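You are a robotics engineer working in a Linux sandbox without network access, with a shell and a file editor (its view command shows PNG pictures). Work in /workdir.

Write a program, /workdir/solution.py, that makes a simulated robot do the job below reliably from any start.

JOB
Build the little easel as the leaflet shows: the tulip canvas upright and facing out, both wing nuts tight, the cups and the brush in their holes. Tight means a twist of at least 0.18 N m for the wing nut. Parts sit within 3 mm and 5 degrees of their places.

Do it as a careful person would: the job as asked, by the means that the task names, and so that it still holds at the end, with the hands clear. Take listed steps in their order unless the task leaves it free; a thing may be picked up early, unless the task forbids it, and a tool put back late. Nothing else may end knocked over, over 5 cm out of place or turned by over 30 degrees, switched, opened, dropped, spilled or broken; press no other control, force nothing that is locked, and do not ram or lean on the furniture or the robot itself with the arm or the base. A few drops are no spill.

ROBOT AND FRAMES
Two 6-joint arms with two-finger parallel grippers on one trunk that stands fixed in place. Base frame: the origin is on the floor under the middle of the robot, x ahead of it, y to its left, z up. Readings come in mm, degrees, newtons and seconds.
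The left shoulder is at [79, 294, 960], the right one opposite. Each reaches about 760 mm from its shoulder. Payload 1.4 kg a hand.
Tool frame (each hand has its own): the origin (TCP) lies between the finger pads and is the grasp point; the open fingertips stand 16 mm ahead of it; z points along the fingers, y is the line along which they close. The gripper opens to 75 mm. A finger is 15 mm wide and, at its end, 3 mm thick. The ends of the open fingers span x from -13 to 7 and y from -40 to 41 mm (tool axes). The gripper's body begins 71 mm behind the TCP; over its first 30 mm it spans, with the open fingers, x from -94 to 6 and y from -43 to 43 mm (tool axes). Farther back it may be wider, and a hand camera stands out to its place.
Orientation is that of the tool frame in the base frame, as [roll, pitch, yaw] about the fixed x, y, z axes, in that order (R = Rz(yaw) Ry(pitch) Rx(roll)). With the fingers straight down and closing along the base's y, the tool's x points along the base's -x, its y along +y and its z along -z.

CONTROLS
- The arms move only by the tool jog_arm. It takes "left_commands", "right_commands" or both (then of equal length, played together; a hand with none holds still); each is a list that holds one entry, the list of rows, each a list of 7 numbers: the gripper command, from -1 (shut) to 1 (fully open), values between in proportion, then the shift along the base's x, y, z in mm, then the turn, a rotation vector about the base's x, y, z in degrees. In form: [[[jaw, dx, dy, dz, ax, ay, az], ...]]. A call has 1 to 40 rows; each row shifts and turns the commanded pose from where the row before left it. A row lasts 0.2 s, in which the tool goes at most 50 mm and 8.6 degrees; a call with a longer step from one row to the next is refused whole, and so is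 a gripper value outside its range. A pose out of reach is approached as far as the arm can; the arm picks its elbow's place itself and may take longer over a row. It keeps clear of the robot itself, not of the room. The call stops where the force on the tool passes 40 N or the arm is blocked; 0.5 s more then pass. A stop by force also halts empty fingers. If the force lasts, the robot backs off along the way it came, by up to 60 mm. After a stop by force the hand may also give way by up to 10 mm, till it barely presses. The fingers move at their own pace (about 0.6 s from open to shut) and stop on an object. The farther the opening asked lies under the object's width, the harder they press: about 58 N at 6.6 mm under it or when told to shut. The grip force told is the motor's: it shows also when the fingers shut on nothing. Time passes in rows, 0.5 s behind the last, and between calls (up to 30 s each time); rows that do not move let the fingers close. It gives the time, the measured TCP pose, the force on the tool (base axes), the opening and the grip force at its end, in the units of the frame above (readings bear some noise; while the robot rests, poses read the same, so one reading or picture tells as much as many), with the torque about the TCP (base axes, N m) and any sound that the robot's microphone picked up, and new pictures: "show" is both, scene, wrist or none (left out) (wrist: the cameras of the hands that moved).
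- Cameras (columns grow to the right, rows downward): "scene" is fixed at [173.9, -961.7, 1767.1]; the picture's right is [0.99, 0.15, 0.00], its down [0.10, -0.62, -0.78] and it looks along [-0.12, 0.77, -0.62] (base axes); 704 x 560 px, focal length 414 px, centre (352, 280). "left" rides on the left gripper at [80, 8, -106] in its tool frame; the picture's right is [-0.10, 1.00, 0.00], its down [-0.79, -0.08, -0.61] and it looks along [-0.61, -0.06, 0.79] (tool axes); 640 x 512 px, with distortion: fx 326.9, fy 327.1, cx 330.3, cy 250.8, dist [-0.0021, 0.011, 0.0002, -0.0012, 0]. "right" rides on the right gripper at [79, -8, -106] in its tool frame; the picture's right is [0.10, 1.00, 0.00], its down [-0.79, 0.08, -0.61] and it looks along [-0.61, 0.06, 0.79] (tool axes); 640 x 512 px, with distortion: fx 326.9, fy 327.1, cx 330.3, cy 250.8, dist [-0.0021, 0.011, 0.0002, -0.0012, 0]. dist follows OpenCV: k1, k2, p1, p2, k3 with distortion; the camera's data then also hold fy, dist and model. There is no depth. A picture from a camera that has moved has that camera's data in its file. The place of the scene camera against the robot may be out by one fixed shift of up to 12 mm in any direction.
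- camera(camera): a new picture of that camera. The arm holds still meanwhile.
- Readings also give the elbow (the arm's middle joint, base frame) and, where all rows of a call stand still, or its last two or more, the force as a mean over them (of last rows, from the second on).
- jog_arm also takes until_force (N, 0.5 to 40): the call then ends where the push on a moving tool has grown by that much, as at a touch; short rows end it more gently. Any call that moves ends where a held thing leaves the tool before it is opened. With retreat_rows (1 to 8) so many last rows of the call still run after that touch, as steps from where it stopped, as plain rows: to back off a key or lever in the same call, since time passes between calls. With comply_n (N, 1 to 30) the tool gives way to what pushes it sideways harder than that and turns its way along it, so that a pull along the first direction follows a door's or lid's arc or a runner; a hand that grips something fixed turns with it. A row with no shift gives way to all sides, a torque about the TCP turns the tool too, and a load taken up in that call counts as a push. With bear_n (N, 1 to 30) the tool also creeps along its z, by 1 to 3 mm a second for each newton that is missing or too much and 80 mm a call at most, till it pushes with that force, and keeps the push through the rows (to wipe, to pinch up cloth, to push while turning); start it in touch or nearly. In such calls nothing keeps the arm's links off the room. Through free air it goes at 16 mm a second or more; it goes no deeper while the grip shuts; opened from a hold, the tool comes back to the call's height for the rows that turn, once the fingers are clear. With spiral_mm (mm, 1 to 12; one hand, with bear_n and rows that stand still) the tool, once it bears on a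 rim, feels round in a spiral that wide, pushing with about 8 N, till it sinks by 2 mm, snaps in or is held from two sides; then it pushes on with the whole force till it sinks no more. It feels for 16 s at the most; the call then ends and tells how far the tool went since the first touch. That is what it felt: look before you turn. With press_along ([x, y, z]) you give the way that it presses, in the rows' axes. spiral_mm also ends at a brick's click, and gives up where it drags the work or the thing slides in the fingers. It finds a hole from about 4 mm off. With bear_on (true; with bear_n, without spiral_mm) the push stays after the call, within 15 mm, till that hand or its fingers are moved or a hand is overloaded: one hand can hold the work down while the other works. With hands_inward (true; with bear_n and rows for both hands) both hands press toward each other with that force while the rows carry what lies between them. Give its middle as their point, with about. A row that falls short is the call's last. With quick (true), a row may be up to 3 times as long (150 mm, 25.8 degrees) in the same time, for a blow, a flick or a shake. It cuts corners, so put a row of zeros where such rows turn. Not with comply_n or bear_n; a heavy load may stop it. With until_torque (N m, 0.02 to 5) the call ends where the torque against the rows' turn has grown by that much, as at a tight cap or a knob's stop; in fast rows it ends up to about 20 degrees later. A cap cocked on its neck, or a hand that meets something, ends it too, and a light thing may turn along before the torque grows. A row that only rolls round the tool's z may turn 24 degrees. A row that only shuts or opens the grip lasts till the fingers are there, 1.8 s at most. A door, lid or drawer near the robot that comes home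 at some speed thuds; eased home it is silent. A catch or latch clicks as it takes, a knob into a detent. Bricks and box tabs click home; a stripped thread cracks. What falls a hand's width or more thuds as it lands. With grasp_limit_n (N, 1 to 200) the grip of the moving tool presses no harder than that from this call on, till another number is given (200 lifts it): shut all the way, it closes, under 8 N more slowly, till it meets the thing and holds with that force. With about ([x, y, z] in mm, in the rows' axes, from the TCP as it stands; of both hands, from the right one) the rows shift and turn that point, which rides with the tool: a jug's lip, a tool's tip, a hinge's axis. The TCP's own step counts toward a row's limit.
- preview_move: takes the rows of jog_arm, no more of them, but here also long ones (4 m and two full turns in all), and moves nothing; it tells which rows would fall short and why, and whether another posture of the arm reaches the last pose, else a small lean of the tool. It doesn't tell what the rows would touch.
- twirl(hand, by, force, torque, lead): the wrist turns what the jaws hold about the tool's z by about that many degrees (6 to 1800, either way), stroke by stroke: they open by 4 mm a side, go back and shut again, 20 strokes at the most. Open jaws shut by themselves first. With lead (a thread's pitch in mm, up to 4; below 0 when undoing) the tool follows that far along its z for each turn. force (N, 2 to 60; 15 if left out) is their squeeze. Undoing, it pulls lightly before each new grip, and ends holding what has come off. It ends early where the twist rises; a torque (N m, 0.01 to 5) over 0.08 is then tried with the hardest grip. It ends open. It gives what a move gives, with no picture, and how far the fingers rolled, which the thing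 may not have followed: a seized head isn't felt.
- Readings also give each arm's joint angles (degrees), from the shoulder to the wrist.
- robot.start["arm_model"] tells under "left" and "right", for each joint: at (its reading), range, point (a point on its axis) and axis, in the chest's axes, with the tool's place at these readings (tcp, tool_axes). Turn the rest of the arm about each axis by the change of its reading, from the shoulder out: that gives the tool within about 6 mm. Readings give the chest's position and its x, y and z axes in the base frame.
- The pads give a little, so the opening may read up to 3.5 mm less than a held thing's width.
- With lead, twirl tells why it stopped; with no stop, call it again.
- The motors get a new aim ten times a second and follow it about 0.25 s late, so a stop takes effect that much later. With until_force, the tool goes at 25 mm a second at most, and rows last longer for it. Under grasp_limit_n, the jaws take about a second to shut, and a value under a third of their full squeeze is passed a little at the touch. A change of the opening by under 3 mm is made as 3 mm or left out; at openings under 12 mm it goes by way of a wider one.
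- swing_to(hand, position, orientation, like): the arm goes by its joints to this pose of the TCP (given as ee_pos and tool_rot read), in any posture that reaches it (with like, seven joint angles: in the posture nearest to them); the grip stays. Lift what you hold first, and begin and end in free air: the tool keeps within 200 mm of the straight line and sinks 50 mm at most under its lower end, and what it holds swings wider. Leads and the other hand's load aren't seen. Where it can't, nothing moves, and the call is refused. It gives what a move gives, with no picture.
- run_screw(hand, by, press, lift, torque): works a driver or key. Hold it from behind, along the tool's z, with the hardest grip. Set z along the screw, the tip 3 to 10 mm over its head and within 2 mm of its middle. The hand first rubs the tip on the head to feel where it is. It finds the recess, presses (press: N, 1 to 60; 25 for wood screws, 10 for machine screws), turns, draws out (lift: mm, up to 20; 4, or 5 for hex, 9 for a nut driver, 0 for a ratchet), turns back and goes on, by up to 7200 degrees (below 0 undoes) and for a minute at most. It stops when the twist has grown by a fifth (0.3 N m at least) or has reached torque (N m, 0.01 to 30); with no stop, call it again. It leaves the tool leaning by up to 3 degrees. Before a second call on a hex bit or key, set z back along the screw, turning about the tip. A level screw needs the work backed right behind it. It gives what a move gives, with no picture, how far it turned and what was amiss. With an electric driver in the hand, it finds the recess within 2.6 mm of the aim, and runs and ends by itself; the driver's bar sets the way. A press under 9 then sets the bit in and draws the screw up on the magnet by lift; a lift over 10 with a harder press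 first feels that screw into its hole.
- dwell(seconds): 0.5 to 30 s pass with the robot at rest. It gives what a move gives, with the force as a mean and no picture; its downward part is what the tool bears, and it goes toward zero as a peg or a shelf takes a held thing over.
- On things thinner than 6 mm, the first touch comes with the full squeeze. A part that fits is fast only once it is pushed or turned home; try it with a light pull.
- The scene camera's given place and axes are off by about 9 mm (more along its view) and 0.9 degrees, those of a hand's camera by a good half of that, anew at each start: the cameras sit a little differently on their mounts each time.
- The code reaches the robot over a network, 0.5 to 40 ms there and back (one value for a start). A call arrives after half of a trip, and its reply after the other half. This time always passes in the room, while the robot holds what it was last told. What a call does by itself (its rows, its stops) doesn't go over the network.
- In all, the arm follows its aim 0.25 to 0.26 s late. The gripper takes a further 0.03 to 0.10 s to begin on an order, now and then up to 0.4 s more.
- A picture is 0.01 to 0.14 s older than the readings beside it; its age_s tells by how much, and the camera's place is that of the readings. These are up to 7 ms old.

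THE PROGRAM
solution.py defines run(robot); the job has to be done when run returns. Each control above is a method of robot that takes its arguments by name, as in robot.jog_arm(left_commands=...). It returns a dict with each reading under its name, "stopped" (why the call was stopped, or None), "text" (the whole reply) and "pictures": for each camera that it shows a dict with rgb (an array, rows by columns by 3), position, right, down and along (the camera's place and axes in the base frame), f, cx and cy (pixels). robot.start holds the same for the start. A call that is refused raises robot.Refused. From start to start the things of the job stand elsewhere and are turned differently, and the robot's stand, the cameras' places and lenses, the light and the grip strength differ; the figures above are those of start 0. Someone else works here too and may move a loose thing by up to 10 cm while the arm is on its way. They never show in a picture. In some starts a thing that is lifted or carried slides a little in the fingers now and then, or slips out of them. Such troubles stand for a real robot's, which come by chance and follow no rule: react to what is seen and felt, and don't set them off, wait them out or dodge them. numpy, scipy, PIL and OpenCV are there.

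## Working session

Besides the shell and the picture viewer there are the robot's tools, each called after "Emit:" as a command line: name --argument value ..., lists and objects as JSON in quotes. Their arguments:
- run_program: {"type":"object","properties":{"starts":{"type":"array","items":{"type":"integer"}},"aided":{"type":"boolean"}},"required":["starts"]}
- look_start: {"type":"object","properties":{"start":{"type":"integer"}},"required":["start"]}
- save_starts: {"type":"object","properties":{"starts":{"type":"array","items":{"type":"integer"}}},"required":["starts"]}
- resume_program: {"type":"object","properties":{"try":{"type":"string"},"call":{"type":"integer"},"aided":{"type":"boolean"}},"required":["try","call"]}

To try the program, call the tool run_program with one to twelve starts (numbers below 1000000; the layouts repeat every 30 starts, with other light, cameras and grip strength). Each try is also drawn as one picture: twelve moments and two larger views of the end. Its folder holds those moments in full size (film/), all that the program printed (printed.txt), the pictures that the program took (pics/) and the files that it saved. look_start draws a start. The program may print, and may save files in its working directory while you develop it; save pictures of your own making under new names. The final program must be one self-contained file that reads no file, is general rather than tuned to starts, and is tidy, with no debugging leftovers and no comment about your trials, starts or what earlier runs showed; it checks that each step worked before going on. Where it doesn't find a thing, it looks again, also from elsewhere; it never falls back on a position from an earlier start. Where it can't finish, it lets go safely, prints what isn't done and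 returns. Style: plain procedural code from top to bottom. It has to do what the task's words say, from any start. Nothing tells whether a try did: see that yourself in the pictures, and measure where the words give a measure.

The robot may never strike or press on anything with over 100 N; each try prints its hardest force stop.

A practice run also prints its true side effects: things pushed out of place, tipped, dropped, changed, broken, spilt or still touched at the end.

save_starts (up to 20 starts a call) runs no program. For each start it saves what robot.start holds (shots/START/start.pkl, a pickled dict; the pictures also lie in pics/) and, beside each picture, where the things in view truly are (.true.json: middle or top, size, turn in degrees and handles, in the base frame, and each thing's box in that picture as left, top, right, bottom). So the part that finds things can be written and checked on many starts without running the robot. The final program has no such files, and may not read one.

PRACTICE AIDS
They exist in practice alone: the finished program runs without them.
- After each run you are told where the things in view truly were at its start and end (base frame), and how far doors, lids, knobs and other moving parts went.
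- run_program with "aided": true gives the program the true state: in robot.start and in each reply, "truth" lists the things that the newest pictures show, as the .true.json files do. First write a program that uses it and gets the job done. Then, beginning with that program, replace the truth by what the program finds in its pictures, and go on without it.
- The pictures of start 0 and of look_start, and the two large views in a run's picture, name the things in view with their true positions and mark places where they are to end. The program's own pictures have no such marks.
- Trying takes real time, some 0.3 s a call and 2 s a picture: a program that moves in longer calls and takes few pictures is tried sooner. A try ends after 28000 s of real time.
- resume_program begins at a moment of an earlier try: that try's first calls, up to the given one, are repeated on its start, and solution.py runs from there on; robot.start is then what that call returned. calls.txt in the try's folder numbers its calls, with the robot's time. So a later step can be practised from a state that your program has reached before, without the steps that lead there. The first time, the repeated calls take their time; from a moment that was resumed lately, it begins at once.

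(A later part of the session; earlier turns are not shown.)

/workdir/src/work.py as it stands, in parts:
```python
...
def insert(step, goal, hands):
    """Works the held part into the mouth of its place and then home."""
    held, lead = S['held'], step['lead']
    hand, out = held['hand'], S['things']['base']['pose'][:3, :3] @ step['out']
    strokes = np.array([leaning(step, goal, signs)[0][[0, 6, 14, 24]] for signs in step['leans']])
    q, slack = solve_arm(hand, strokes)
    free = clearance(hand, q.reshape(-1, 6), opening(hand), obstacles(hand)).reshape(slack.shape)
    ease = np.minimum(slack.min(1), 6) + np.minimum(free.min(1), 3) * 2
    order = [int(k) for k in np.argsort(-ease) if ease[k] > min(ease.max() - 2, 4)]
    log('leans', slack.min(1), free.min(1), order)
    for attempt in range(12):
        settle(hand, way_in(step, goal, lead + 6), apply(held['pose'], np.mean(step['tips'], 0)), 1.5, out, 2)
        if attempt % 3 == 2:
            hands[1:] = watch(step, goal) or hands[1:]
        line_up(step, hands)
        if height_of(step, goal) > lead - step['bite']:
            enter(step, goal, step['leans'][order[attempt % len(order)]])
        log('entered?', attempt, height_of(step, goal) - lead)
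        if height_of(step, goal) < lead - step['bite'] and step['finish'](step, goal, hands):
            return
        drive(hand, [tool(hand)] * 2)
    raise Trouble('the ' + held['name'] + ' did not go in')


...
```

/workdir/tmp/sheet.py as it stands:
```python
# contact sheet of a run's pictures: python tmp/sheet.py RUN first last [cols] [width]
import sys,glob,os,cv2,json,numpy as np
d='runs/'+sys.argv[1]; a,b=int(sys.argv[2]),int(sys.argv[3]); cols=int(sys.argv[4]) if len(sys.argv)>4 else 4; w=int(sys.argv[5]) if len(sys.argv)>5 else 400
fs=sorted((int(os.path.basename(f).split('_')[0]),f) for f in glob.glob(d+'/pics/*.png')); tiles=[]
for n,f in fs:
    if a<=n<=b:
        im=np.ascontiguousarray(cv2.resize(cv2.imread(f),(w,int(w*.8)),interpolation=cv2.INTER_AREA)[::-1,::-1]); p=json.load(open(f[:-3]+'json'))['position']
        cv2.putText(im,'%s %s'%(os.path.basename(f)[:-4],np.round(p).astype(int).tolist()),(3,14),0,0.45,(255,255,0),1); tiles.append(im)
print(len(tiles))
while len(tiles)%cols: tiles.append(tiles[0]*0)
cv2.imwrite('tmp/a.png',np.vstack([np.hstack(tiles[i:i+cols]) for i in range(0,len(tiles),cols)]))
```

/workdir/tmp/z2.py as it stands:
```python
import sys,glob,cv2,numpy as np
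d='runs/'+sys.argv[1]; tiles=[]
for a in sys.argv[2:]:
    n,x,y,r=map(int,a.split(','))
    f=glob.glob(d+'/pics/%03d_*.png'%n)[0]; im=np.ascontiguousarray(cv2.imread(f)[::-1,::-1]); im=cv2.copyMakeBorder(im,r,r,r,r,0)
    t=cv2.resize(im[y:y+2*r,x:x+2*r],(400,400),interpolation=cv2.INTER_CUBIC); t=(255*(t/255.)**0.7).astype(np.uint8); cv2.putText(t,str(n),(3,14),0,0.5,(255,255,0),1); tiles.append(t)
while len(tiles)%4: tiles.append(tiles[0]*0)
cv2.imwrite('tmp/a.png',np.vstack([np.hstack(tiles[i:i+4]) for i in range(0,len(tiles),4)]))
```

```bash
cd /workdir; export OMP_NUM_THREADS=1; python tmp/sheet.py 057_start365 505 595 6 300; sed -n 1,12p runs/057_start365/calls.txt | cut -c1-200; cat runs/057_start365/printed.txt | tail -5 | cut -c1-300
```

```text
20
1 2.4 s jog_arm
2 4.7 s jog_arm
3 6.4 s jog_arm
4 6.4 s camera
5 8.0 s jog_arm
6 8.0 s camera
7 9.6 s jog_arm
8 9.6 s camera
9 14.2 s jog_arm
10 14.2 s camera
11 18.5 s jog_arm
12 18.5 s camera
Stopped because the nut 1 was not found - still to be fitted: nut, cup, cup, brush
```

View /workdir/tmp/a.png

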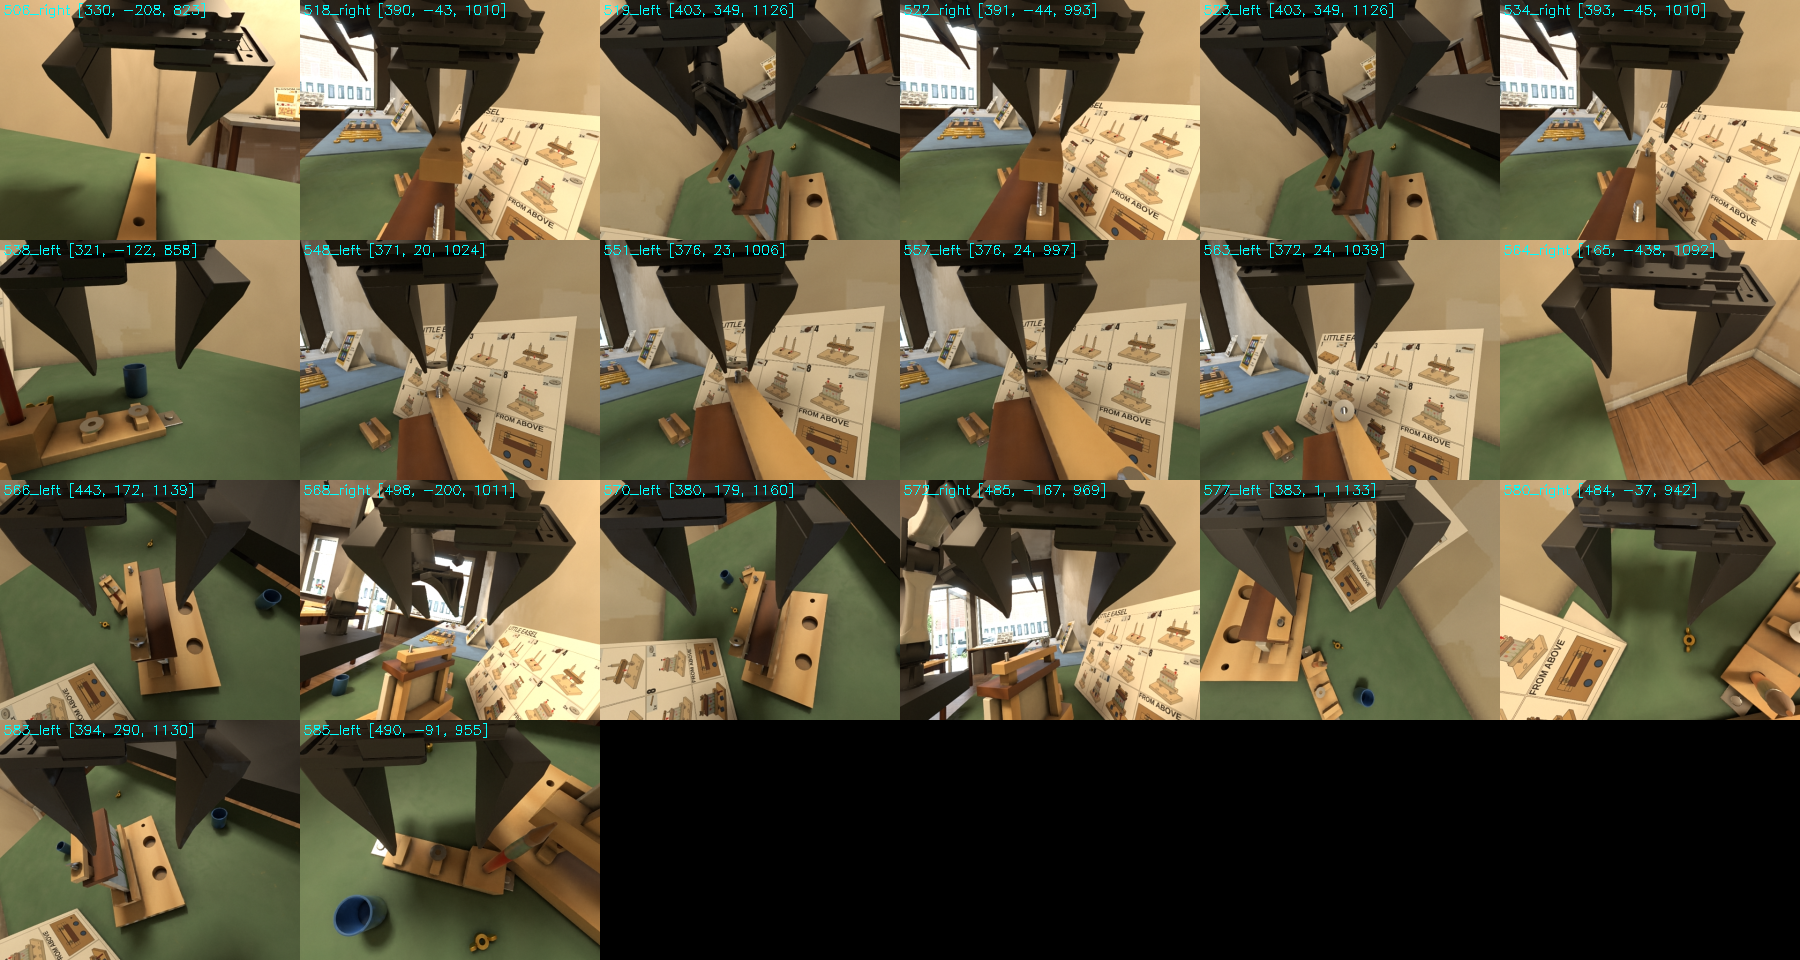

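```bash
cd /workdir; cat src/find.py
```

```text
# ---------------------------------------------------------------- finding things

CELL = 2.0
GRID = np.stack(np.meshgrid(np.arange(100, 860, CELL), np.arange(-820, 840, CELL), [TABLE], indexing='ij'), -1)[:, :, 0]
COARSE = cv2.resize(GRID, None, fx=1 / 5, fy=1 / 5)
# Each colour's log(red / green) and log(blue / green), less the table's, and how far each may stray from that.
TINTS = {'table': ((0, -0.05), (0.12, 0.3)), 'wood': ((0.4, -0.14), (0.17, 0.25)), 'dark': ((0.6, -0.12), (0.22, 0.3)),
         'brass': ((0.37, -0.7), (0.3, 0.45)), 'blue': ((-0.22, 0.6), (0.3, 0.35)), 'paper': ((0.25, 0.15), (0.2, 0.3)),
         'steel': ((0.3, 0.08), (0.17, 0.2)), 'red': ((1.0, -0.1), (0.55, 0.45))}


def likeness(view, *colours):
    """How much each pixel is of each of these colours."""
    level = np.log(cv2.GaussianBlur(np.float32(view['rgb']), (0, 0), 0.7) + 3)
    tint = level[..., ::2] - level[..., 1:2]
    green = tint[::3, ::3][(tint[::3, ::3] < [-0.02, -0.2]).all(-1) & (view['blocked'][::3, ::3] == 0)]
    tint -= np.median(green, 0) if len(green) > 300 else np.float32([-0.12, -0.41])
    away = [(tint - np.float32(TINTS[colour][0])) / np.float32(TINTS[colour][1]) for colour in colours]
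    return np.dstack([np.clip(1.5 - np.hypot(part[..., 0], part[..., 1]), 0, 1) for part in away])


def pixels(view, points, mask=None):
    """Where the points lie in the view, and how finely it shows a level face there; with a mask, zero on it and outside."""
    P = apply(inv(view['pose']), points)
    uv, shown = project(view, P), P[..., 2] > 40
    shown &= ~hidden(points.reshape(-1, 3), view['pose'][:3, 3], PLATFORM['solids'], 3).reshape(shown.shape)
    if mask is not None:
        shown &= (uv > 2).all(-1) & (uv < np.array(mask.shape[::-1]) - 3).all(-1) & (sample(mask, uv) == 0)
    return uv, shown * (view['pose'][2, 3] - points[..., 2]) * 300 ** 2 / norm(P) ** 3


def covered(view):
    """The pixels that the hand and the known things take up."""
    mask = view['blocked']
    for thing in S['things'].values():
        mask = cover(view, thing['model'], inv(view['pose']) @ thing['pose'], 2, mask)
    return mask


def from_above(views, colour, levels):
    """A map of the table: 1 where something of that colour stands between the levels, -1 where it is bare, 0 if unknown."""
    total, weights = 0, 0.02
    for view in views:
        layers = np.dstack([likeness(view, colour, 'table'), np.float32(covered(view) == 0)])
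        coarse = np.float32([np.dstack(pixels(view, COARSE + level * UP)) for level in levels])
        maps = [cv2.resize(rough, GRID.shape[1::-1]) for rough in coarse]
        found = np.array([cv2.remap(layers, np.ascontiguousarray(fine[..., :2]), None, cv2.INTER_LINEAR) for fine in maps])
        weight = maps[0][..., 2] * (found[..., 2].min(0) > 0.99)
        total, weights = total + weight * (found[..., 0].min(0) - found[..., 1].max(0)), weights + weight
    return total / weights


def find_table(views):
    """Notes the low and the high corner of the green table top."""
    green = cv2.blur(from_above(views, 'wood', [0]), (5, 5)) < -0.3
    labels = cv2.connectedComponents(cv2.morphologyEx(green.astype(np.uint8), cv2.MORPH_OPEN, np.ones((7, 7))))[1]
    sizes = np.bincount(labels.ravel()) * (np.arange(labels.max() + 1) > 0)
    S['table'] = np.percentile(GRID[sizes[labels] > sizes.max() / 10][:, :2], [0.2, 99.8], axis=0)


def on_table(points, margin):
    return ((points[..., :2] > S['table'][0] + margin) & (points[..., :2] < S['table'][1] - margin)).all(-1)


def footprint(model, pose, border):
    """A filter that answers to the model's outline from above, with bare table round it."""
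    bodies = [apply(pose, body['corners']) for body in model['solids']]
    bodies = [corners[:, 1::-1] / CELL for corners in bodies if corners[:, 2].min() < 15]
    half = int(np.abs(np.vstack(bodies)).max()) + border + 2
    inside = np.zeros((2 * half + 1,) * 2, np.uint8)
    for corners in bodies:
        cv2.fillConvexPoly(inside, cv2.convexHull(np.round((corners + half) * 8).astype(np.int32)), 1, shift=3)
    outside = cv2.dilate(inside, np.ones((2 * border + 1,) * 2)) - inside
    return np.float32(inside / inside.sum() - outside / outside.sum())


def centred(model, rest):
    """The resting pose, shifted so that the middle of what lies on the table is at the origin."""
    corners = apply(rest, np.vstack([body['corners'] for body in model['solids']]))
    low = corners[corners[:, 2] < 15]
    return frame(-(low.min(0) + low.max(0)) / 2 * [1, 1, 0]) @ rest


def guesses(views, kind, count):
    """The likeliest places of a thing of that kind, by its colour and its outline from above, each with its score."""
    model = KINDS[kind].get('sign', KINDS[kind]['model'])
    rest, seen = centred(model, KINDS[kind]['rest']), from_above(views, KINDS[kind]['colour'], KINDS[kind]['levels'])
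    best, yaws = np.zeros(seen.shape, np.float32), np.zeros(seen.shape)
    for yaw in range(0, 360, 5 if np.ptp(bounds(model)) > 60 else 15):
        score = cv2.filter2D(seen, -1, footprint(model, rz(yaw) @ rest, 3))
        yaws[score > best], best = yaw, np.maximum(score, best)
    best *= on_table(GRID, 10)
    for _ in range(count):
        cell = np.unravel_index(best.argmax(), best.shape)
        yield best[cell], [frame(GRID[cell]) @ rz(yaws[cell] + flip) @ rest for flip in ((0, 60, 120) if kind == 'nut' else (0, 180))]
        best[norm(GRID - GRID[cell]) < 20] = 0


def mouth_shown(view, pose):
    """Over 0 if the cup's end in view is as the pose has it, dark if open and bright if closed; 0 if no end shows."""
    eye = unit(apply(inv(pose), view['pose'][:3, 3]) - 21 * UP)
    side = apply(rz(np.arange(-50, 51, 10)), 16.5 * unit(eye * [1, 1, 0]) + 21 * UP)
    uv, weight = pixels(view, apply(pose, np.vstack([(0, 0, 42 * (eye[2] > 0)), side])), view['blocked'])
    blue = sample(np.float32(view['rgb'][..., 2]), uv)
    log('mouth', eye[2], blue[0] / np.median(blue[1:]), weight[0])
    return eye[2] * (0.4 * np.median(blue[1:]) - blue[0]) * (abs(eye[2]) > 0.35 and weight[0] > 0.4)


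def judge(views, name, reach):
    """Refines a thing's place in the views. Gives the share of its edges that they bear out."""
    thing = S['things'][name]
    results = [sight(view, name, reach, max(reach, 4)) for view in views]
    weights = np.array([r['count'] / norm(r['C'][:3, 3]) for r in results]) ** 2 + 1e-9
    trust = weights * np.array([r['support'] for r in results]) ** 6 + 1e-15
    thing['pose'] = nudged(thing['pose'], np.average([gap(thing['pose'], r['pose'])[[0, 1, 5]] for r in results], 0, trust))
    if thing['kind'] == 'tipped cup' and sum(mouth_shown(view, thing['pose']) for view in views) <= 0:
        return 0
    return np.average([r['support'] for r in results], 0, weights) * min(max(r['count'] for r in results) / 45, 1)


def locate(views, name, hints=(), least=0.85):
    """Searches the views for a thing, among all that is not known yet, and notes it if found. Gives the places that look like it."""
    kind, masks, found = name.split()[0], [covered(view) for view in views], []
    points, ways = KINDS[kind]['model']['points'], [kind] + ['tipped cup'] * (kind == 'cup' and len(hints) > 0)
    tries = [(0.3 if k else 0.6, [pose]) for k, pose in enumerate(hints)]
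    for k, (score, poses) in enumerate(tries + [guess for way in ways for guess in guesses(views, way, 5) if guess[0] > 0.42]):
        shown = [np.sqrt(pixels(view, apply(poses[0], points), mask)[1].clip(0)).sum() for view, mask in zip(views, masks)]
        best = [tinted(views[k]) for k in np.argsort(shown)[-3:]]
        for pose in poses:
            S['things'][name] = easel(pose) if kind == 'base' else new_thing(kind, pose)
            judge(best, name, np.clip(np.ptp(points, axis=0).max() / 12, 5, 30))
            support = judge(best, name, 2) * on_table(S['things'][name]['pose'][:3, 3], 0)
            thing = S['things'].pop(name)
            inside = room(apply(thing['pose'], fill(thing['model'], 8)[:, None, :3]), np.zeros(1), scenery(S['things'])) < 0
            if inside.mean() < 0.25 or k < len(hints):
                found.append((support + score / 3, support, score, thing))
    log('locate', name, *[np.array(f[1:3]) for f in sorted(found, key=lambda f: -f[0])[:4]])
    found.sort(key=lambda f: -f[0])
    S['things'].update([(name, thing) for total, support, score, thing in found if support > least - 0.35 and total > least][:1])
    return [apply(thing['pose'], points.mean(0)) for total, support, score, thing in found if score > 0.62]


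def learn_from_base(views):
    """Finds the base while the arms' errors are still unknown, and learns them from where each view shows it. True if found."""
    def fits(pose, reach):
        return [fit(view, BASE, best_shift(view, BASE, inv(view['pose']) @ pose, reach), [30, 30, 30, 8, 8, 8],
                    widths=(8, 6, 4, 2.5, 1.5, 1, 0.8)) for view in views]

    poses = [pose for _, pair in guesses(views, 'base', 2) for pose in pair]
    pose, results = max(((pose, fits(pose, 45)) for pose in poses), key=lambda p: sum(r['support'] ** 4 * r['count'] for r in p[1]))
    S['marks'] = [pose]
    for _ in range(3):
        good = [(view, r) for view, r in zip(views, results) if r['support'] > 0.75 and r['count'] > 100]
        log('base', S['marks'][0][:2, 3], yaw_of(S['marks'][0]), [(r['count'], round(r['support'], 2)) for r in results if r['count']])
        if not good:
            return False
        S['sights'] = []
        for view, result in good:
            note_sight(view, result, 0)
        calibrate()
        for view in views:
            view['pose'] = camera_pose(view['hand'], view['q'])
        results = fits(S['marks'][0], 8)
    S['things']['base'] = easel(S['marks'][0])
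    return True


SPOTS = GRID[30::8, ::8].reshape(-1, 3) + 8 * UP


def look_round(wanted, nearest):
    """Takes a view, from that distance or farther, of as much as it can of the spots of the table that are wanted."""
    options = []
    for hand in SIDE:
        for point, distance in zip(S['chance'].choice(SPOTS, 6, p=wanted / wanted.sum()), nearest + np.array([0, 0, 60, 60, 120, 180])):
            for T in lookouts(hand, point, distance, scenery(S['things']) + S['keep_off'])[:5]:
                view = dict(S['blank'][hand], pose=T @ S['mount'][hand])
                options.append((wanted @ np.minimum(pixels(view, SPOTS, covered(view))[1], (240 / nearest) ** 2), hand, T))
    for _, hand, T in sorted(options, key=lambda option: -option[0])[:5]:
        with contextlib.suppress(Trouble):
            park(OTHER[hand])
            travel(hand, T, 75)
            return [look(hand)]
    return []


def on_rack(kind):
    """The free places on the rack where a washer might lie or the brush might stand."""
    seats = [(x, y, 16) for x in (-10, 0, 10) for y in (-55, -100)] + [(x, y, 8) for x in (-15, -5, 5, 15) for y in (-32, -38, -72, -82, -116)]
    if kind == 'brush':
        return [S['things']['rack']['pose'] @ shift(z=4)]
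    taken = np.array([thing['pose'][:3, 3] for thing in S['things'].values()])
    return [pose for pose in S['things']['rack']['pose'] @ frame(seats) if norm(pose[:3, 3] - taken).min() > 18]


def hunt(name, views=()):
    """Looks for a thing till it is found: round where it was, wherever else it could lie, and closely at what is like it."""
    views, wanted, hints = list(views), on_table(SPOTS, 15) * np.clip(8 - SPOTS[:, 0] / 100, 1e-3, 1), []
    lost = S['things'].get(name)
    if lost:
        corners = apply(lost['pose'], np.vstack([body['corners'] for body in lost['model']['solids']]))
        if corners[:, 2].max() > TABLE + 20:
            for hand in SIDE:
                park(hand)
            S['keep_off'] = [(np.eye(4), corners.min(0) - [100, 100, 0], corners.max(0) + [100, 100, 0])]
        hints = [S['things'].pop(name)['pose']] + (on_rack(lost['kind']) if lost['kind'] in ('washer', 'brush') else [])
        wanted *= 0.01 + np.exp(-(norm((SPOTS - corners.mean(0))[:, :2]) / 90) ** 2)
    fresh, suspects, visited = views, [], [np.zeros(3)]
    for attempt in range(16):
        for some in ([views, fresh][:1 + (len(views) > len(fresh))] if fresh else []):
            suspects = (locate(some, name, hints, 0.85 - 0.011 * attempt) if name not in S['things'] else []) + suspects
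        if name in S['things']:
            S['things'][name]['hunted'] = True
            if name == 'canvas':
                turn_tulips_front(views, lost['pose'][:3, 1])
            S['doubts'].discard(name)
            S['keep_off'] = []
            return views
        for view in fresh:
            wanted *= np.exp(-2.5 * pixels(view, SPOTS, covered(view))[1].clip(0, 1))
        if suspects and 2 * len(visited) < attempt + 3:
            visited.append(min(suspects, key=lambda spot: (norm(spot - visited) < 25).sum()))
            fresh = look_round(np.exp(-norm(SPOTS - visited[-1]) / 15), 170)
        else:
            fresh = look_round(wanted, 220)
        views = views + fresh
    S['things'].update({name: lost} if lost else {})
    raise Trouble('the ' + name + ' was not found')


def facing(view):
    """Over 0 if the view bears out the way that the canvas faces, with red tulips on its front and a plain back; 0 if no face shows."""
    pose = S['things']['canvas']['pose']
    C = inv(view['pose']) @ pose
    square = unit(inv(C)[:3, 3] - 55 * UP)[1]
    face = np.stack(np.meshgrid(np.arange(-62, 63, 2), [6 * np.sign(square)], np.arange(34, 81, 2)), -1).reshape(-1, 3)
    uv, weight = pixels(view, apply(pose, face), view['blocked'])
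    for model, D in in_front(view, 'canvas'):
        weight *= ~hidden(apply(inv(D) @ C, face), inv(D)[:3, 3], model['solids'], 1)
    if (weight > 0).mean() < 0.6 or abs(square) < 0.3:
        return 0
    level = np.log(sample(cv2.GaussianBlur(np.float32(view['rgb']), (0, 0), 0.7), uv[weight > 0]) + 3)
    red = level[:, 0] - level[:, 1]
    log('tulips', square, (weight > 0).mean(), (red > np.median(red) + 0.35).mean())
    return -square * np.sign((red > np.median(red) + 0.35).mean() - 0.04)


def turn_tulips_front(views, back=np.zeros(3)):
    """Gives the canvas the pose, of the two that its outline allows, that has the tulips on its front.

    The way that its back faced before, if known, counts as well.
    """
    thing = S['things']['canvas']
    if sum(facing(view) for view in views) + 0.35 * thing['pose'][:3, 1] @ back < 0:
        thing['pose'] = thing['pose'] @ rz(180)


SURVEY = [(250, 440, 990, -70, 0), (400, 370, 1020, 5, 25), (300, 330, 1000, 0, 0), (300, 200, 990, -90, 0),
          (330, 110, 1000, -80, 22), (400, 110, 1020, -15, 25), (310, 100, 990, -20, 0)]
SOUGHT = ['leaflet', 'ledge', 'rack', 'clamp', 'upright 1', 'upright 2', 'crossbar', 'stand',
          'cup 1', 'cup 2', 'peg 1', 'peg 2', 'nut 1', 'nut 2']


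def add_contents(name, views):
    """Adds the parts that a holder holds."""
    things = S['things']
    if name == 'stand':
        things['stand']['model'] = STAND
        things['canvas'] = new_thing('canvas', things['stand']['pose'] @ shift(z=5))
        turn_tulips_front(views)
    if name == 'rack':
        for part, seat in (('brush', (0, 0, 4)), ('washer 1', (0, -55, 16)), ('washer 2', (0, -100, 16))):
            things[part] = new_thing(part.split()[0], things['rack']['pose'] @ shift(*seat))


def survey():
    """Learns the arms' errors and finds all that is on the table."""
    views = []
    park('right')
    for hand in SIDE:
        park(hand)
        find_camera(hand)
        for place in SURVEY:
            with contextlib.suppress(Trouble):
                travel(hand, posture(hand, *place))
                views.append(look(hand))
        park(hand)
    find_table(views)
    for _ in range(6):
        if learn_from_base(views):
            break
        views += look_round(on_table(SPOTS, 15) * 1.0, 300)
    else:
        raise Trouble('the base was not found')
    find_table(views)
    for name in SOUGHT:
        locate(views, name)
        if name in S['things']:
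            add_contents(name, views)
    for name in SOUGHT:
        if name not in S['things']:
            views = hunt(name, views)
            add_contents(name, views)
    log('things', {name: np.round([*thing['pose'][:2, 3], yaw_of(thing['pose'])]).tolist() for name, thing in S['things'].items()}, S['table'])
```

```bash
cd /workdir; export OMP_NUM_THREADS=1; python tmp/z2.py 057_start365 548,290,290,50 551,290,280,50 557,290,280,50 563,305,355,50 566,295,345,40 568,370,345,40 570,290,340,40 572,350,355,40 577,205,135,40 583,160,305,40 538,200,395,50 585,290,290,50; cat src/parts.py; sed -n 1,63p src/models.py | grep -n -i -E 'washer|nut|upright|crossbar|rack'
```

```text
LEAFLET = shape(8, outline([(-210, 0, 1), (210, 0, 1), (210, 167, 265), (-210, 167, 265)]),
                *[{'solids': [solid([(x, y, z) for x in (-210, 210) for z in (low, low + 33) for y in (0.63 * z + 1, 193)])]}
                  for low in range(0, 264, 33)])


def grips(spots, yaws, pitches, width, lying=np.eye(4), best=0, dip=0):
    """Ways to hold a part: the tool's pose in the part's frame, the width held and a cost.

    A spot is (x, y, height of the lowest fingertip corner, cost); with a pitch over 0 the hand leans to its camera's side.
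    Before they shut, the fingers go down by a further dip, where they may touch what the part lies on.
    """
    found = []
    for (x, y, z, cost), yaw, pitch in itertools.product(spots, yaws, pitches):
        p = np.radians(pitch)
        z = z + 6 * np.cos(p) + max(7 * np.sin(p), -3.5 * np.sin(p))
        pose = inv(lying) @ shift(x, y, z) @ rz(yaw) @ ry(-pitch) @ frame(R=DOWN) @ inv(PAD)
        found.append({'pose': pose, 'width': width, 'dip': dip, 'cost': cost + ((pitch - best) / 45) ** 2})
    return found


def spins(turn, step, about_point=(0, 0, 0)):
    return frame(about_point) @ turn(np.arange(0, 360, step)) @ inv(frame(about_point))


PAD = shift(-1.5, 0, 10)
PITCHES = (-32, -24, -16, -8, 0, 10, 20, 30, 38, 45, 51)
LYING = shift(z=7.8) @ ry(90)
ONLY = np.eye(4)[None]

# For each kind of part: its model, how it rests on the table, the turns that leave it the same, and the ways to hold it.
KINDS = {
    'base': dict(model=BASE, colour='wood', levels=(5, 24), weight=1.5, middle=(0, -50, -5), rest=shift(z=26), same=ONLY,
                 grips=grips([(0, -50, -10, 0)], (90, -90), PITCHES[1:], 58.5, best=15)),
    'upright': dict(model=UPRIGHT, colour='wood', levels=(3, 12), weight=0.33, middle=(0, 0, 70), rest=LYING, same=spins(rz, 180),
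                    grips=grips([(z, 0, 2.5, abs(z - 70) / 80) for z in (45, 70, 95)], (0, 180), PITCHES + (42, 48), 15.6, LYING)
                    + [grip for s in (-1, 1) for grip in grips([(3.9, 19 * s, 2.5, 2)], (90 * s,), (-40,) + PITCHES[:4], 7.4, LYING, -20)]),
    'peg': dict(model=PEG, colour='dark', levels=(4, 10), weight=0.03, middle=(0, -9, 0), rest=shift(z=7), same=spins(ry, 90),
                grips=grips([(0, -13, -4.8, 0)], (90, -90), PITCHES + (48,), 13.8)),
    'ledge': dict(model=LEDGE, colour='wood', levels=(3, 24), weight=1.3, middle=(0, -10, 12), rest=shift(), same=ONLY,
                  grips=grips([(x, -10.3, 9, abs(x) / 60) for x in (-78, -72, -35, 0, 35, 72, 78)], (0, 180), PITCHES + (48,), 50.8)),
    'canvas': dict(model=CANVAS, colour='paper', levels=(40, 75, 88), weight=0.6, middle=(0, 0, 45), rest=shift(), same=ONLY,
                   askew=(3, 6, 8, 10), grips=grips([(x, 0, 68, abs(x) / 40) for x in (-60, -45, -30, -20, -10, 0, 10, 20, 30, 45, 60)],
                                                    (0, 180), PITCHES + (60, 70), 12)),
    'clamp': dict(model=CLAMP, colour='dark', levels=(2, 10), weight=0.62, middle=(0, -15, 6), rest=shift(), same=ONLY,
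                  grips=grips([(x, -14.6, 2.5, abs(x) / 30) for x in (-25, -12, 0, 12, 25)], (0, 180), PITCHES, 56)),
    'crossbar': dict(model=CROSSBAR, colour='wood', levels=(2, 10), weight=0.25, middle=(0, 0, 6), rest=shift(), same=spins(rz, 180),
                     grips=grips([(x, 0, 2.5, abs(x) / 30) for x in (-25, -12, 0, 12, 25)], (0,), PITCHES, 22)),
    'washer': dict(model=WASHER, askew=(), colour='steel', levels=(1,), weight=0.04, force=20, middle=(0, 0, 1), rest=shift(),
                   same=spins(rz, 10), grips=grips([(0, 0, -3, 0)], (0,), (-16, -8, 0), 20, best=8, dip=1.5)
                   + grips([(1, 0, -4.5, 0)], (0,), (10, 20, 30, 38), 20, best=8, dip=1.5) + grips([(2, 0, 3, 4)], (0,), (5, 12, 20), 20, dip=5)),
    'nut': dict(model=NUT, askew=(8, 16, 25, 35, 45), colour='brass', levels=(4, 9), weight=0.15, middle=(0, 0, 7), rest=shift(),
                same=spins(rz, 180), grips=grips([(0, 0, 1.5, 0)], (0,), (-37,) + PITCHES[:6], 13.8, best=25)
                + grips([(1.2, 0, 1.5, 0)], (0,), PITCHES[6:], 13.8, best=25)),
    'cup': dict(model=CUP, askew=(), colour='blue', levels=(5, 38), weight=0.15, force=12, middle=(0, 0, 20), rest=shift(), same=spins(rz, 15),
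                grips=grips([(0, 0, 25, 0)], (0,), PITCHES, 33, best=15)),
    'brush': dict(model=BRUSH, askew=(), colour='red', levels=(4,), weight=0.06, middle=(0, 0, 65), rest=shift(z=4.8) @ ry(90),
                  same=spins(rz, 15), grips=grips([(0, 0, 55, 0)], (0,), PITCHES, 9.6, best=30)),
    'rack': dict(model=RACK, colour='wood', levels=(1, 7), rest=shift()),
    'stand': dict(model=joined((STAND, np.eye(4)), (CANVAS, shift(z=5))), sign=block(-50, 50, -21, -7, 0, 18), colour='wood',
                  levels=(3, 15), rest=shift()),
    'leaflet': dict(model=LEAFLET, colour='paper', levels=(0,), rest=shift()),
}
KINDS['tipped cup'] = dict(KINDS['cup'], askew=(8, 16, 25), levels=(10, 22), rest=shift(z=16.5) @ ry(90),
                           grips=grips([(26, 0, 7, 0)], (0, 180), PITCHES + (42, 48), 33, shift(z=16.5) @ ry(90)))
46:UPRIGHT = shape(2, block(-5.7, 5.7, -5.8, 5.8, -18, 0), block(-7.7, 7.7, -23.7, 23.7, 0.2, 7.6), block(-7.8, 7.8, -7.8, 7.8, 0.2, 159.9),
53:CROSSBAR = shape(3, block(-71.9, 71.9, -10.9, 10.9, 0.5, 11.8), *[ring((x, 0, 11.8), 3.64) for x in POSTS])
55:NUT = shape(1, rod((0, 0, 0), (0, 0, 9.5), 6.9), ring((0, 0, 9.5), 3.14),
57:WASHER = shape(1, rod((0, 0, 0), (0, 0, 2), 10), ring((0, 0, 2), 3.4))
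62:RACK = shape(2, block(-22, 22, -20, 20, 0, 30), block(-22, 22, -120, -20, 0, 8), block(-18, 18, -60.3, -49.7, 8, 16),
```

View /workdir/tmp/a.png

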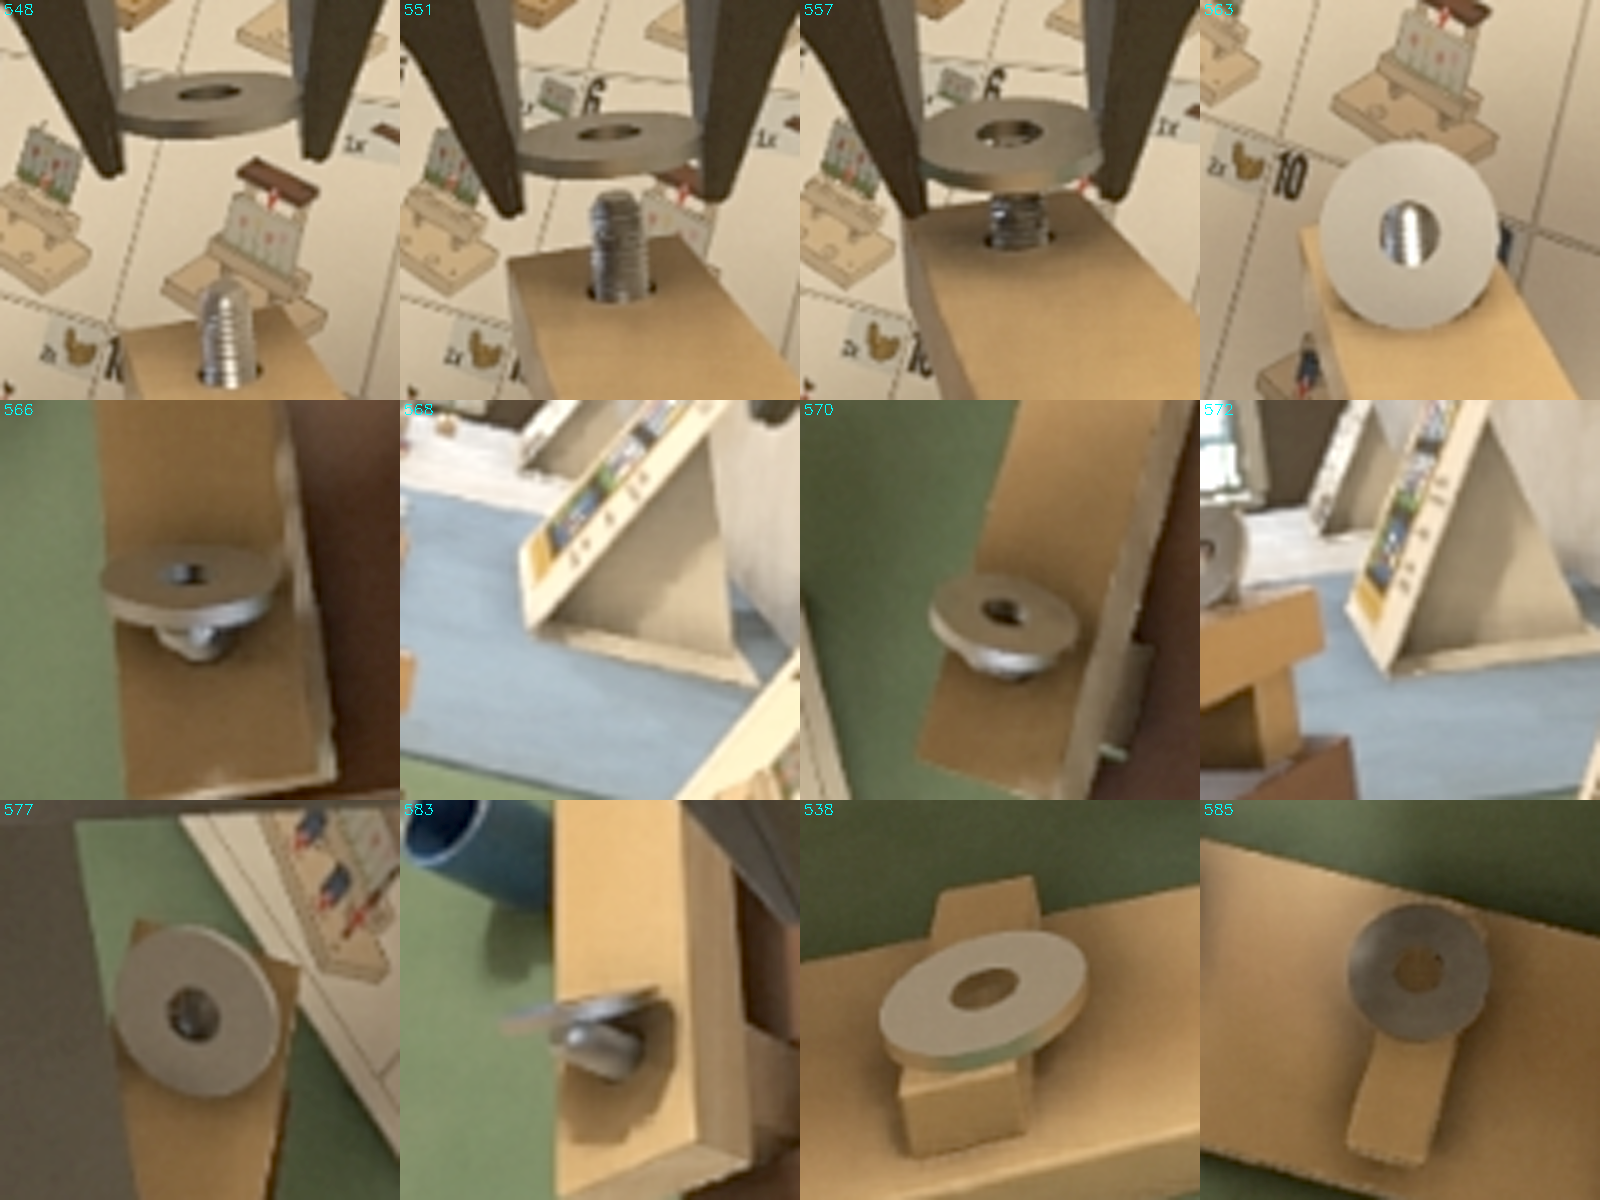

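```bash
cd /workdir; cat src/ctl.py
```

```text
# ---------------------------------------------------------------- moving

class Trouble(Exception):
    """A step did not work out; the text says how."""


def reading(hand):
    now = S['now']
    return frame(now[hand + '_ee_pos'], Rotation.from_euler('xyz', now[hand + '_tool_rot'], degrees=True).as_matrix())


def angles(hand):
    return joints(hand, reading(hand))[0]


def tool(hand):
    return true_pose(hand, angles(hand))


def opening(hand):
    return S['now'][hand + '_opening']


def send(hand, aims, width=None, **options):
    """Plays the aims (commanded poses) row by row. True if the call ran to its end."""
    jaws = np.zeros(len(aims)) + (S['jaw'][hand] if width is None else np.clip(width / 37.5 - 1, -1, 1))
    S['jaw'][hand] = jaws[-1]
    for first in range(0, len(aims), 40):
        part = np.concatenate([[S['aim'][hand]], aims[first:first + 40]])
        rows = np.column_stack([jaws[first:first + 40], gap(part[:-1], part[1:])]).tolist()
        S['now'] = S['robot'].jog_arm(**{hand + '_commands': [rows]}, **options)
        stopped = S['now']['stopped'] or ''
        short = stopped or 'out of reach' in S['now']['text'] or norm(gap(part[-1], reading(hand))[:3]) > 45
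        log_call(hand, part, options)
        S['aim'][hand] = part[-1]
        if short:
            anchor(hand)
        check_hold(hand, stopped)
        if short:
            return False
    return True


def anchor(hand):
    """Commands the arm to where it stands, since a call that falls short leaves its commanded pose unknown."""
    now, q = S['now'], angles(hand)
    S['aim'][hand] = reading(hand)
    S['adrift'].add(hand)
    if np.minimum(q - Q_LOW, Q_HIGH - q).min() > 2.5:
        with contextlib.suppress(S['robot'].Refused):
            log_swing(hand)
            S['now'] = S['robot'].swing_to(hand=hand, position=now[hand + '_ee_pos'], orientation=now[hand + '_tool_rot'],
                                           like=now[hand + '_joint angles'])
            log('anchored', hand, S['now']['stopped'], gap(S['aim'][hand], reading(hand)))
            S['adrift'] -= set() if S['now']['stopped'] else {hand}


def check_hold(hand, stopped):
    """Notes a part that has slipped out of the fingers as lying somewhere below them."""
    held = S['held']
    if held and held['hand'] == hand and (opening(hand) < held['width'] - 4 or 'left the tool' in stopped):
        pose = tool(hand) @ held['pose']
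        under = shift(*pose[:2, 3], TABLE) @ rz(yaw_of(pose @ inv(KINDS[held['kind']]['rest']))) @ KINDS[held['kind']]['rest']
        S['things'][held['name']] = new_thing(held['kind'], held['source'] if norm((pose - held['source'])[:2, 3]) < 15 else under)
        S['held'], S['goal'][hand] = None, tool(hand)
        S['doubts'].add(held['name'])
        raise Trouble('the ' + held['name'] + ' slipped out of the fingers')


def new_thing(kind, pose):
    if 'cup' in kind:
        kind = 'cup' if pose[2, 2] > 0.9 else 'tipped cup'
    return {'kind': kind, 'model': KINDS[kind]['model'], 'pose': pose}


def in_rows(hand, path, pace):
    """Cuts a path of joint angles into commanded poses, at most pace mm and degrees apart."""
    aims = [S['aim'][hand]]
    for a, b in zip([joints(hand, aims[0])[0]] + list(path[:-1]), path):
        count = int(np.abs(b - a).max() / 9) + 1
        while True:
            poses = np.concatenate([aims[-1:], forward(hand, np.linspace(a, b, count + 1)[1:])])
            steps = gap(poses[:-1], poses[1:])
            excess = max(norm(steps[:, :3]).max() / pace[0], norm(steps[:, 3:]).max() / pace[1])
            if excess <= 1:
                break
            count = int(count * excess) + 1
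        aims += list(poses[1:])
    return np.array(aims[1:])


def set_grip(hand, width, rows=3, **options):
    send(hand, np.array([S['aim'][hand]] * rows), width, **options)


def leverage(hand, q, point):
    """For each joint, the shift (m) of a point of the tool and its turn, per radian."""
    links = chain(hand, q)
    axes = joint_axes(hand, links)
    at = (links[6][..., :3, :3] * np.asarray(point, float)[..., None, :]).sum(-1) + links[6][..., :3, 3]
    arms = at[..., None, :] - np.stack([link[..., :3, 3] for link in links[:6]], -2)
    return np.concatenate([np.cross(axes, arms) / 1000, axes], -1)


def stiffness(hand, T, point, way):
    """The force (N) for each mm that a point of the tool, held in line, is commanded beyond a stop."""
    J = leverage(hand, solve_arm(hand, T)[0], point)[:, :3]
    return way @ np.linalg.solve(1000 * J.T @ (np.radians(1 / STIFFNESS)[:, None] * J), way)


def beyond(hand, q, push=(0, 0, 0), point=(0, 0, 0)):
    """The command with which the soft joints reach q, bear the load, and push (N) with a point of the tool."""
    loads, held = [(point, push)], S['held']
    if held and held['hand'] == hand:
        loads.append((apply(held['pose'], KINDS[held['kind']]['middle']), UP * held['weight']))
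    torque = sum((leverage(hand, q, at)[..., :3] * np.asarray(force, float)[..., None, :]).sum(-1) for at, force in loads)
    return np.clip(q + S['lag'][hand] + torque / STIFFNESS, Q_LOW + 0.5, Q_HIGH - 0.5)


def drive(hand, poses, push=(0, 0, 0), point=(0, 0, 0), pace=(30, 6), **options):
    """Takes the tool through true poses."""
    S['goal'][hand] = poses[-1]
    return send(hand, in_rows(hand, beyond(hand, solve_arm(hand, np.asarray(poses))[0], push, point), pace), **options)


def glide(hand, T, step=12.0, **options):
    """Goes straight to T, in rows of step mm at most."""
    way = gap(S['goal'][hand], T)
    count = int(max(norm(way[:3]) / step, norm(way[3:]) / 5)) + 1
    return drive(hand, between(S['goal'][hand], T, count), **options)


def off_by(hand, T, point):
    return apply(tool(hand), point) - apply(T, point)


def settle(hand, T, point=(0, 0, 0), within=1.0, way=UP, tries=4, **options):
    """Goes to T through free air and corrects till the point is within so many mm, twice that along the way.

    A hand that stays far off has met something.
    """
    for attempt in range(tries):
        arrived = glide(hand, T, **options)
        off = off_by(hand, T, point)
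        if norm(off) > (3.6 if not arrived else 9 if attempt else 13.2):
            log('  settle', attempt, off)
            S['goal'][hand], S['lag'][hand] = tool(hand), np.zeros(6)
            anchor(hand)
            raise Trouble('the ' + hand + ' hand was held up')
        if norm(off - way * (off @ way) / 2) < within:
            break
        S['lag'][hand] += 0.5 * np.clip(solve_arm(hand, T)[0] - angles(hand), -2, 2)
    log('  settle', attempt, off)


# ---------------------------------------------------------------- calibration

def look(hand):
    """A picture of the hand's camera, with the camera's pose and the hand itself masked out."""
    reply = S['robot'].camera(camera=hand)
    view = make_view(reply['pictures'][hand])
    view.update(hand=hand, q=angles(hand), opening=opening(hand))
    view['pose'] = camera_pose(hand, view['q'])
    view['blocked'] = cover(view, gripper(round(view['opening'])), inv(S['mount'][hand]), 3)
    log_view(view, reply)
    return view


def misses(sights, marks):
    out = np.zeros((len(sights), 6))
    for hand in SIDE:
        own = [i for i, sight in enumerate(sights) if sight['hand'] == hand]
        if own:
            q, C, mark = (np.array([sights[i][key] for i in own]) for key in ('q', 'C', 'mark'))
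            out[own] = untwist(inv(marks[mark]) @ camera_pose(hand, q) @ C)
    return out


def note_sight(view, result, mark):
    """Keeps a measured pose of something that stands still, for the arm's calibration."""
    slop = adjoint(inv(S['mount'][view['hand']] @ result['C'])) * [0.5, 0.5, 0.5, 0.12, 0.12, 0.12]
    spread = np.linalg.inv(result['info'] + np.eye(6) * 1e-3) + slop @ slop.T
    S['sights'].append({'hand': view['hand'], 'q': view['q'], 'C': result['C'], 'mark': mark,
                        'weight': np.linalg.inv(np.linalg.cholesky(spread))})


def oddness():
    """How unusual both arms' errors are, in spreads; a shoulder's level shift counts by what is left of it at the tool."""
    away = np.array([S['errors'][hand] - ARM_USUAL for hand in SIDE])
    for row, hand in zip(away, SIDE):
        q = joints(hand, frame((400, 300 * SIDE[hand], 850), DOWN))[0]
        row[12:14] = (true_pose(hand, q) - forward(hand, q))[:2, 3] - [1.4, 0]
    return away / ARM_SPREAD


def calibrate():
    """Adjusts both arms' errors and the places of the things seen till all sights agree."""
    sights, size = S['sights'], len(ARM_USUAL)
    weights = np.array([sight['weight'] for sight in sights])
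    own = np.array([sight['mark'] for sight in sights])
    for scale in (30, 8, 4, 3):
        marks = np.array(S['marks'])
        miss, odd = misses(sights, marks), oddness()
        J = np.zeros((len(sights), 6, 2 * size + 3 * len(marks)))
        hold = np.eye(J.shape[2]) / 100
        for k in range(size):
            for hand in SIDE:
                S['errors'][hand][k] += 0.01
            change, odder = (misses(sights, marks) - miss) / 0.01, (oddness() - odd) / 0.01
            for i, hand in enumerate(SIDE):
                S['errors'][hand][k] -= 0.01
                J[:, :, i * size + k] = change * np.array([sight['hand'] == hand for sight in sights])[:, None]
                hold[i * size:(i + 1) * size, i * size + k] = odder[i]
        for k, step in enumerate(np.eye(3) * 0.01):
            J[np.arange(len(sights)), :, 2 * size + 3 * own + k] = (misses(sights, nudged(marks, step)) - miss) / 0.01
        miss = (weights @ miss[..., None])[..., 0]
        trust = 1 / np.sqrt(1 + (norm(miss) / scale) ** 2)
        J = np.vstack([((weights @ J) * trust[:, None, None]).reshape(6 * len(sights), -1), hold])
        step = -np.linalg.solve(J.T @ J, J.T @ np.concatenate([(miss * trust[:, None]).ravel(), odd.ravel(), np.zeros(3 * len(marks))]))
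        for i, hand in enumerate(SIDE):
            S['errors'][hand] += step[i * size:(i + 1) * size]
        S['marks'] = list(nudged(marks, step[2 * size:].reshape(-1, 3)))
    log('calibrate', len(sights), np.sort(norm(miss))[[len(miss) // 2, -1]], *[S['errors'][hand].round(1) for hand in SIDE])


def nudged(T, step):
    """The pose slid over the table and turned about its own origin by step (x, y, yaw)."""
    step = np.asarray(step, float)
    return frame(T[..., :3, 3] + step * [1, 1, 0], (rz(step[..., 2]) @ T)[..., :3, :3])


def begin(robot):
    S.clear()
    S.update(robot=robot, now=robot.start, sights=[], marks=[], jaw={hand: 1.0 for hand in SIDE},
             errors={hand: ARM_USUAL.copy() for hand in SIDE}, mount={hand: mount(hand) for hand in SIDE})
    S.update(aim={hand: reading(hand) for hand in SIDE}, goal={hand: tool(hand) for hand in SIDE},
             lag={hand: np.zeros(6) for hand in SIDE}, things={}, held=None, blank={}, doubts=set(), failed=[], keep_off=[], shunned=[],
             adrift=set(), fitted={}, chance=np.random.default_rng(0),
             table=np.array([[100, -820], [860, 840]]), prepared=0, done=0, unchecked=None, riding=None, upset=False)


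def find_camera(hand):
    views = []
    for width in (30, 50, 75):
        set_grip(hand, width, 4)
        views.append(look(hand))
        views[-1]['blocked'][:] = 0
    S['mount'][hand] = find_mount(hand, views)
    S['blank'][hand] = {key: views[-1][key] for key in ('hand', 'fx', 'fy', 'cx', 'cy', 'dist')}
    S['blank'][hand]['blocked'] = cover(views[-1], gripper(75), inv(S['mount'][hand]), 3)
    log('mount', hand, untwist(inv(mount(hand)) @ S['mount'][hand]))
```

```bash
cd /workdir; export OMP_NUM_THREADS=1; nproc; for r in runs/056_* runs/055_*; do echo $r $(awk '/=== FIT/{w=($0 ~ /washer/)} w&&/home\?|entered\?/{printf "%s | ", $0}' $r/printed.txt | sed -e 's/entered? /E/g' -e 's/home? /H /g' | sed -E 's/[0-9]+ +[0-9.]+ +(E|H)/\1/g' | cut -c1-330); done; grep -m3 'home?' runs/056_start331/printed.txt
```

```text
1
runs/056_start331
runs/056_start332
runs/056_start336
runs/056_start343
runs/056_start346
runs/056_start347
runs/056_start348
runs/056_start352
runs/056_start357
runs/056_start359
runs/055_start311
runs/055_start315
runs/055_start318
runs/055_start321
runs/055_start323
runs/055_start325
runs/055_start326
runs/055_start329
runs/055_start330
runs/055_start339
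```

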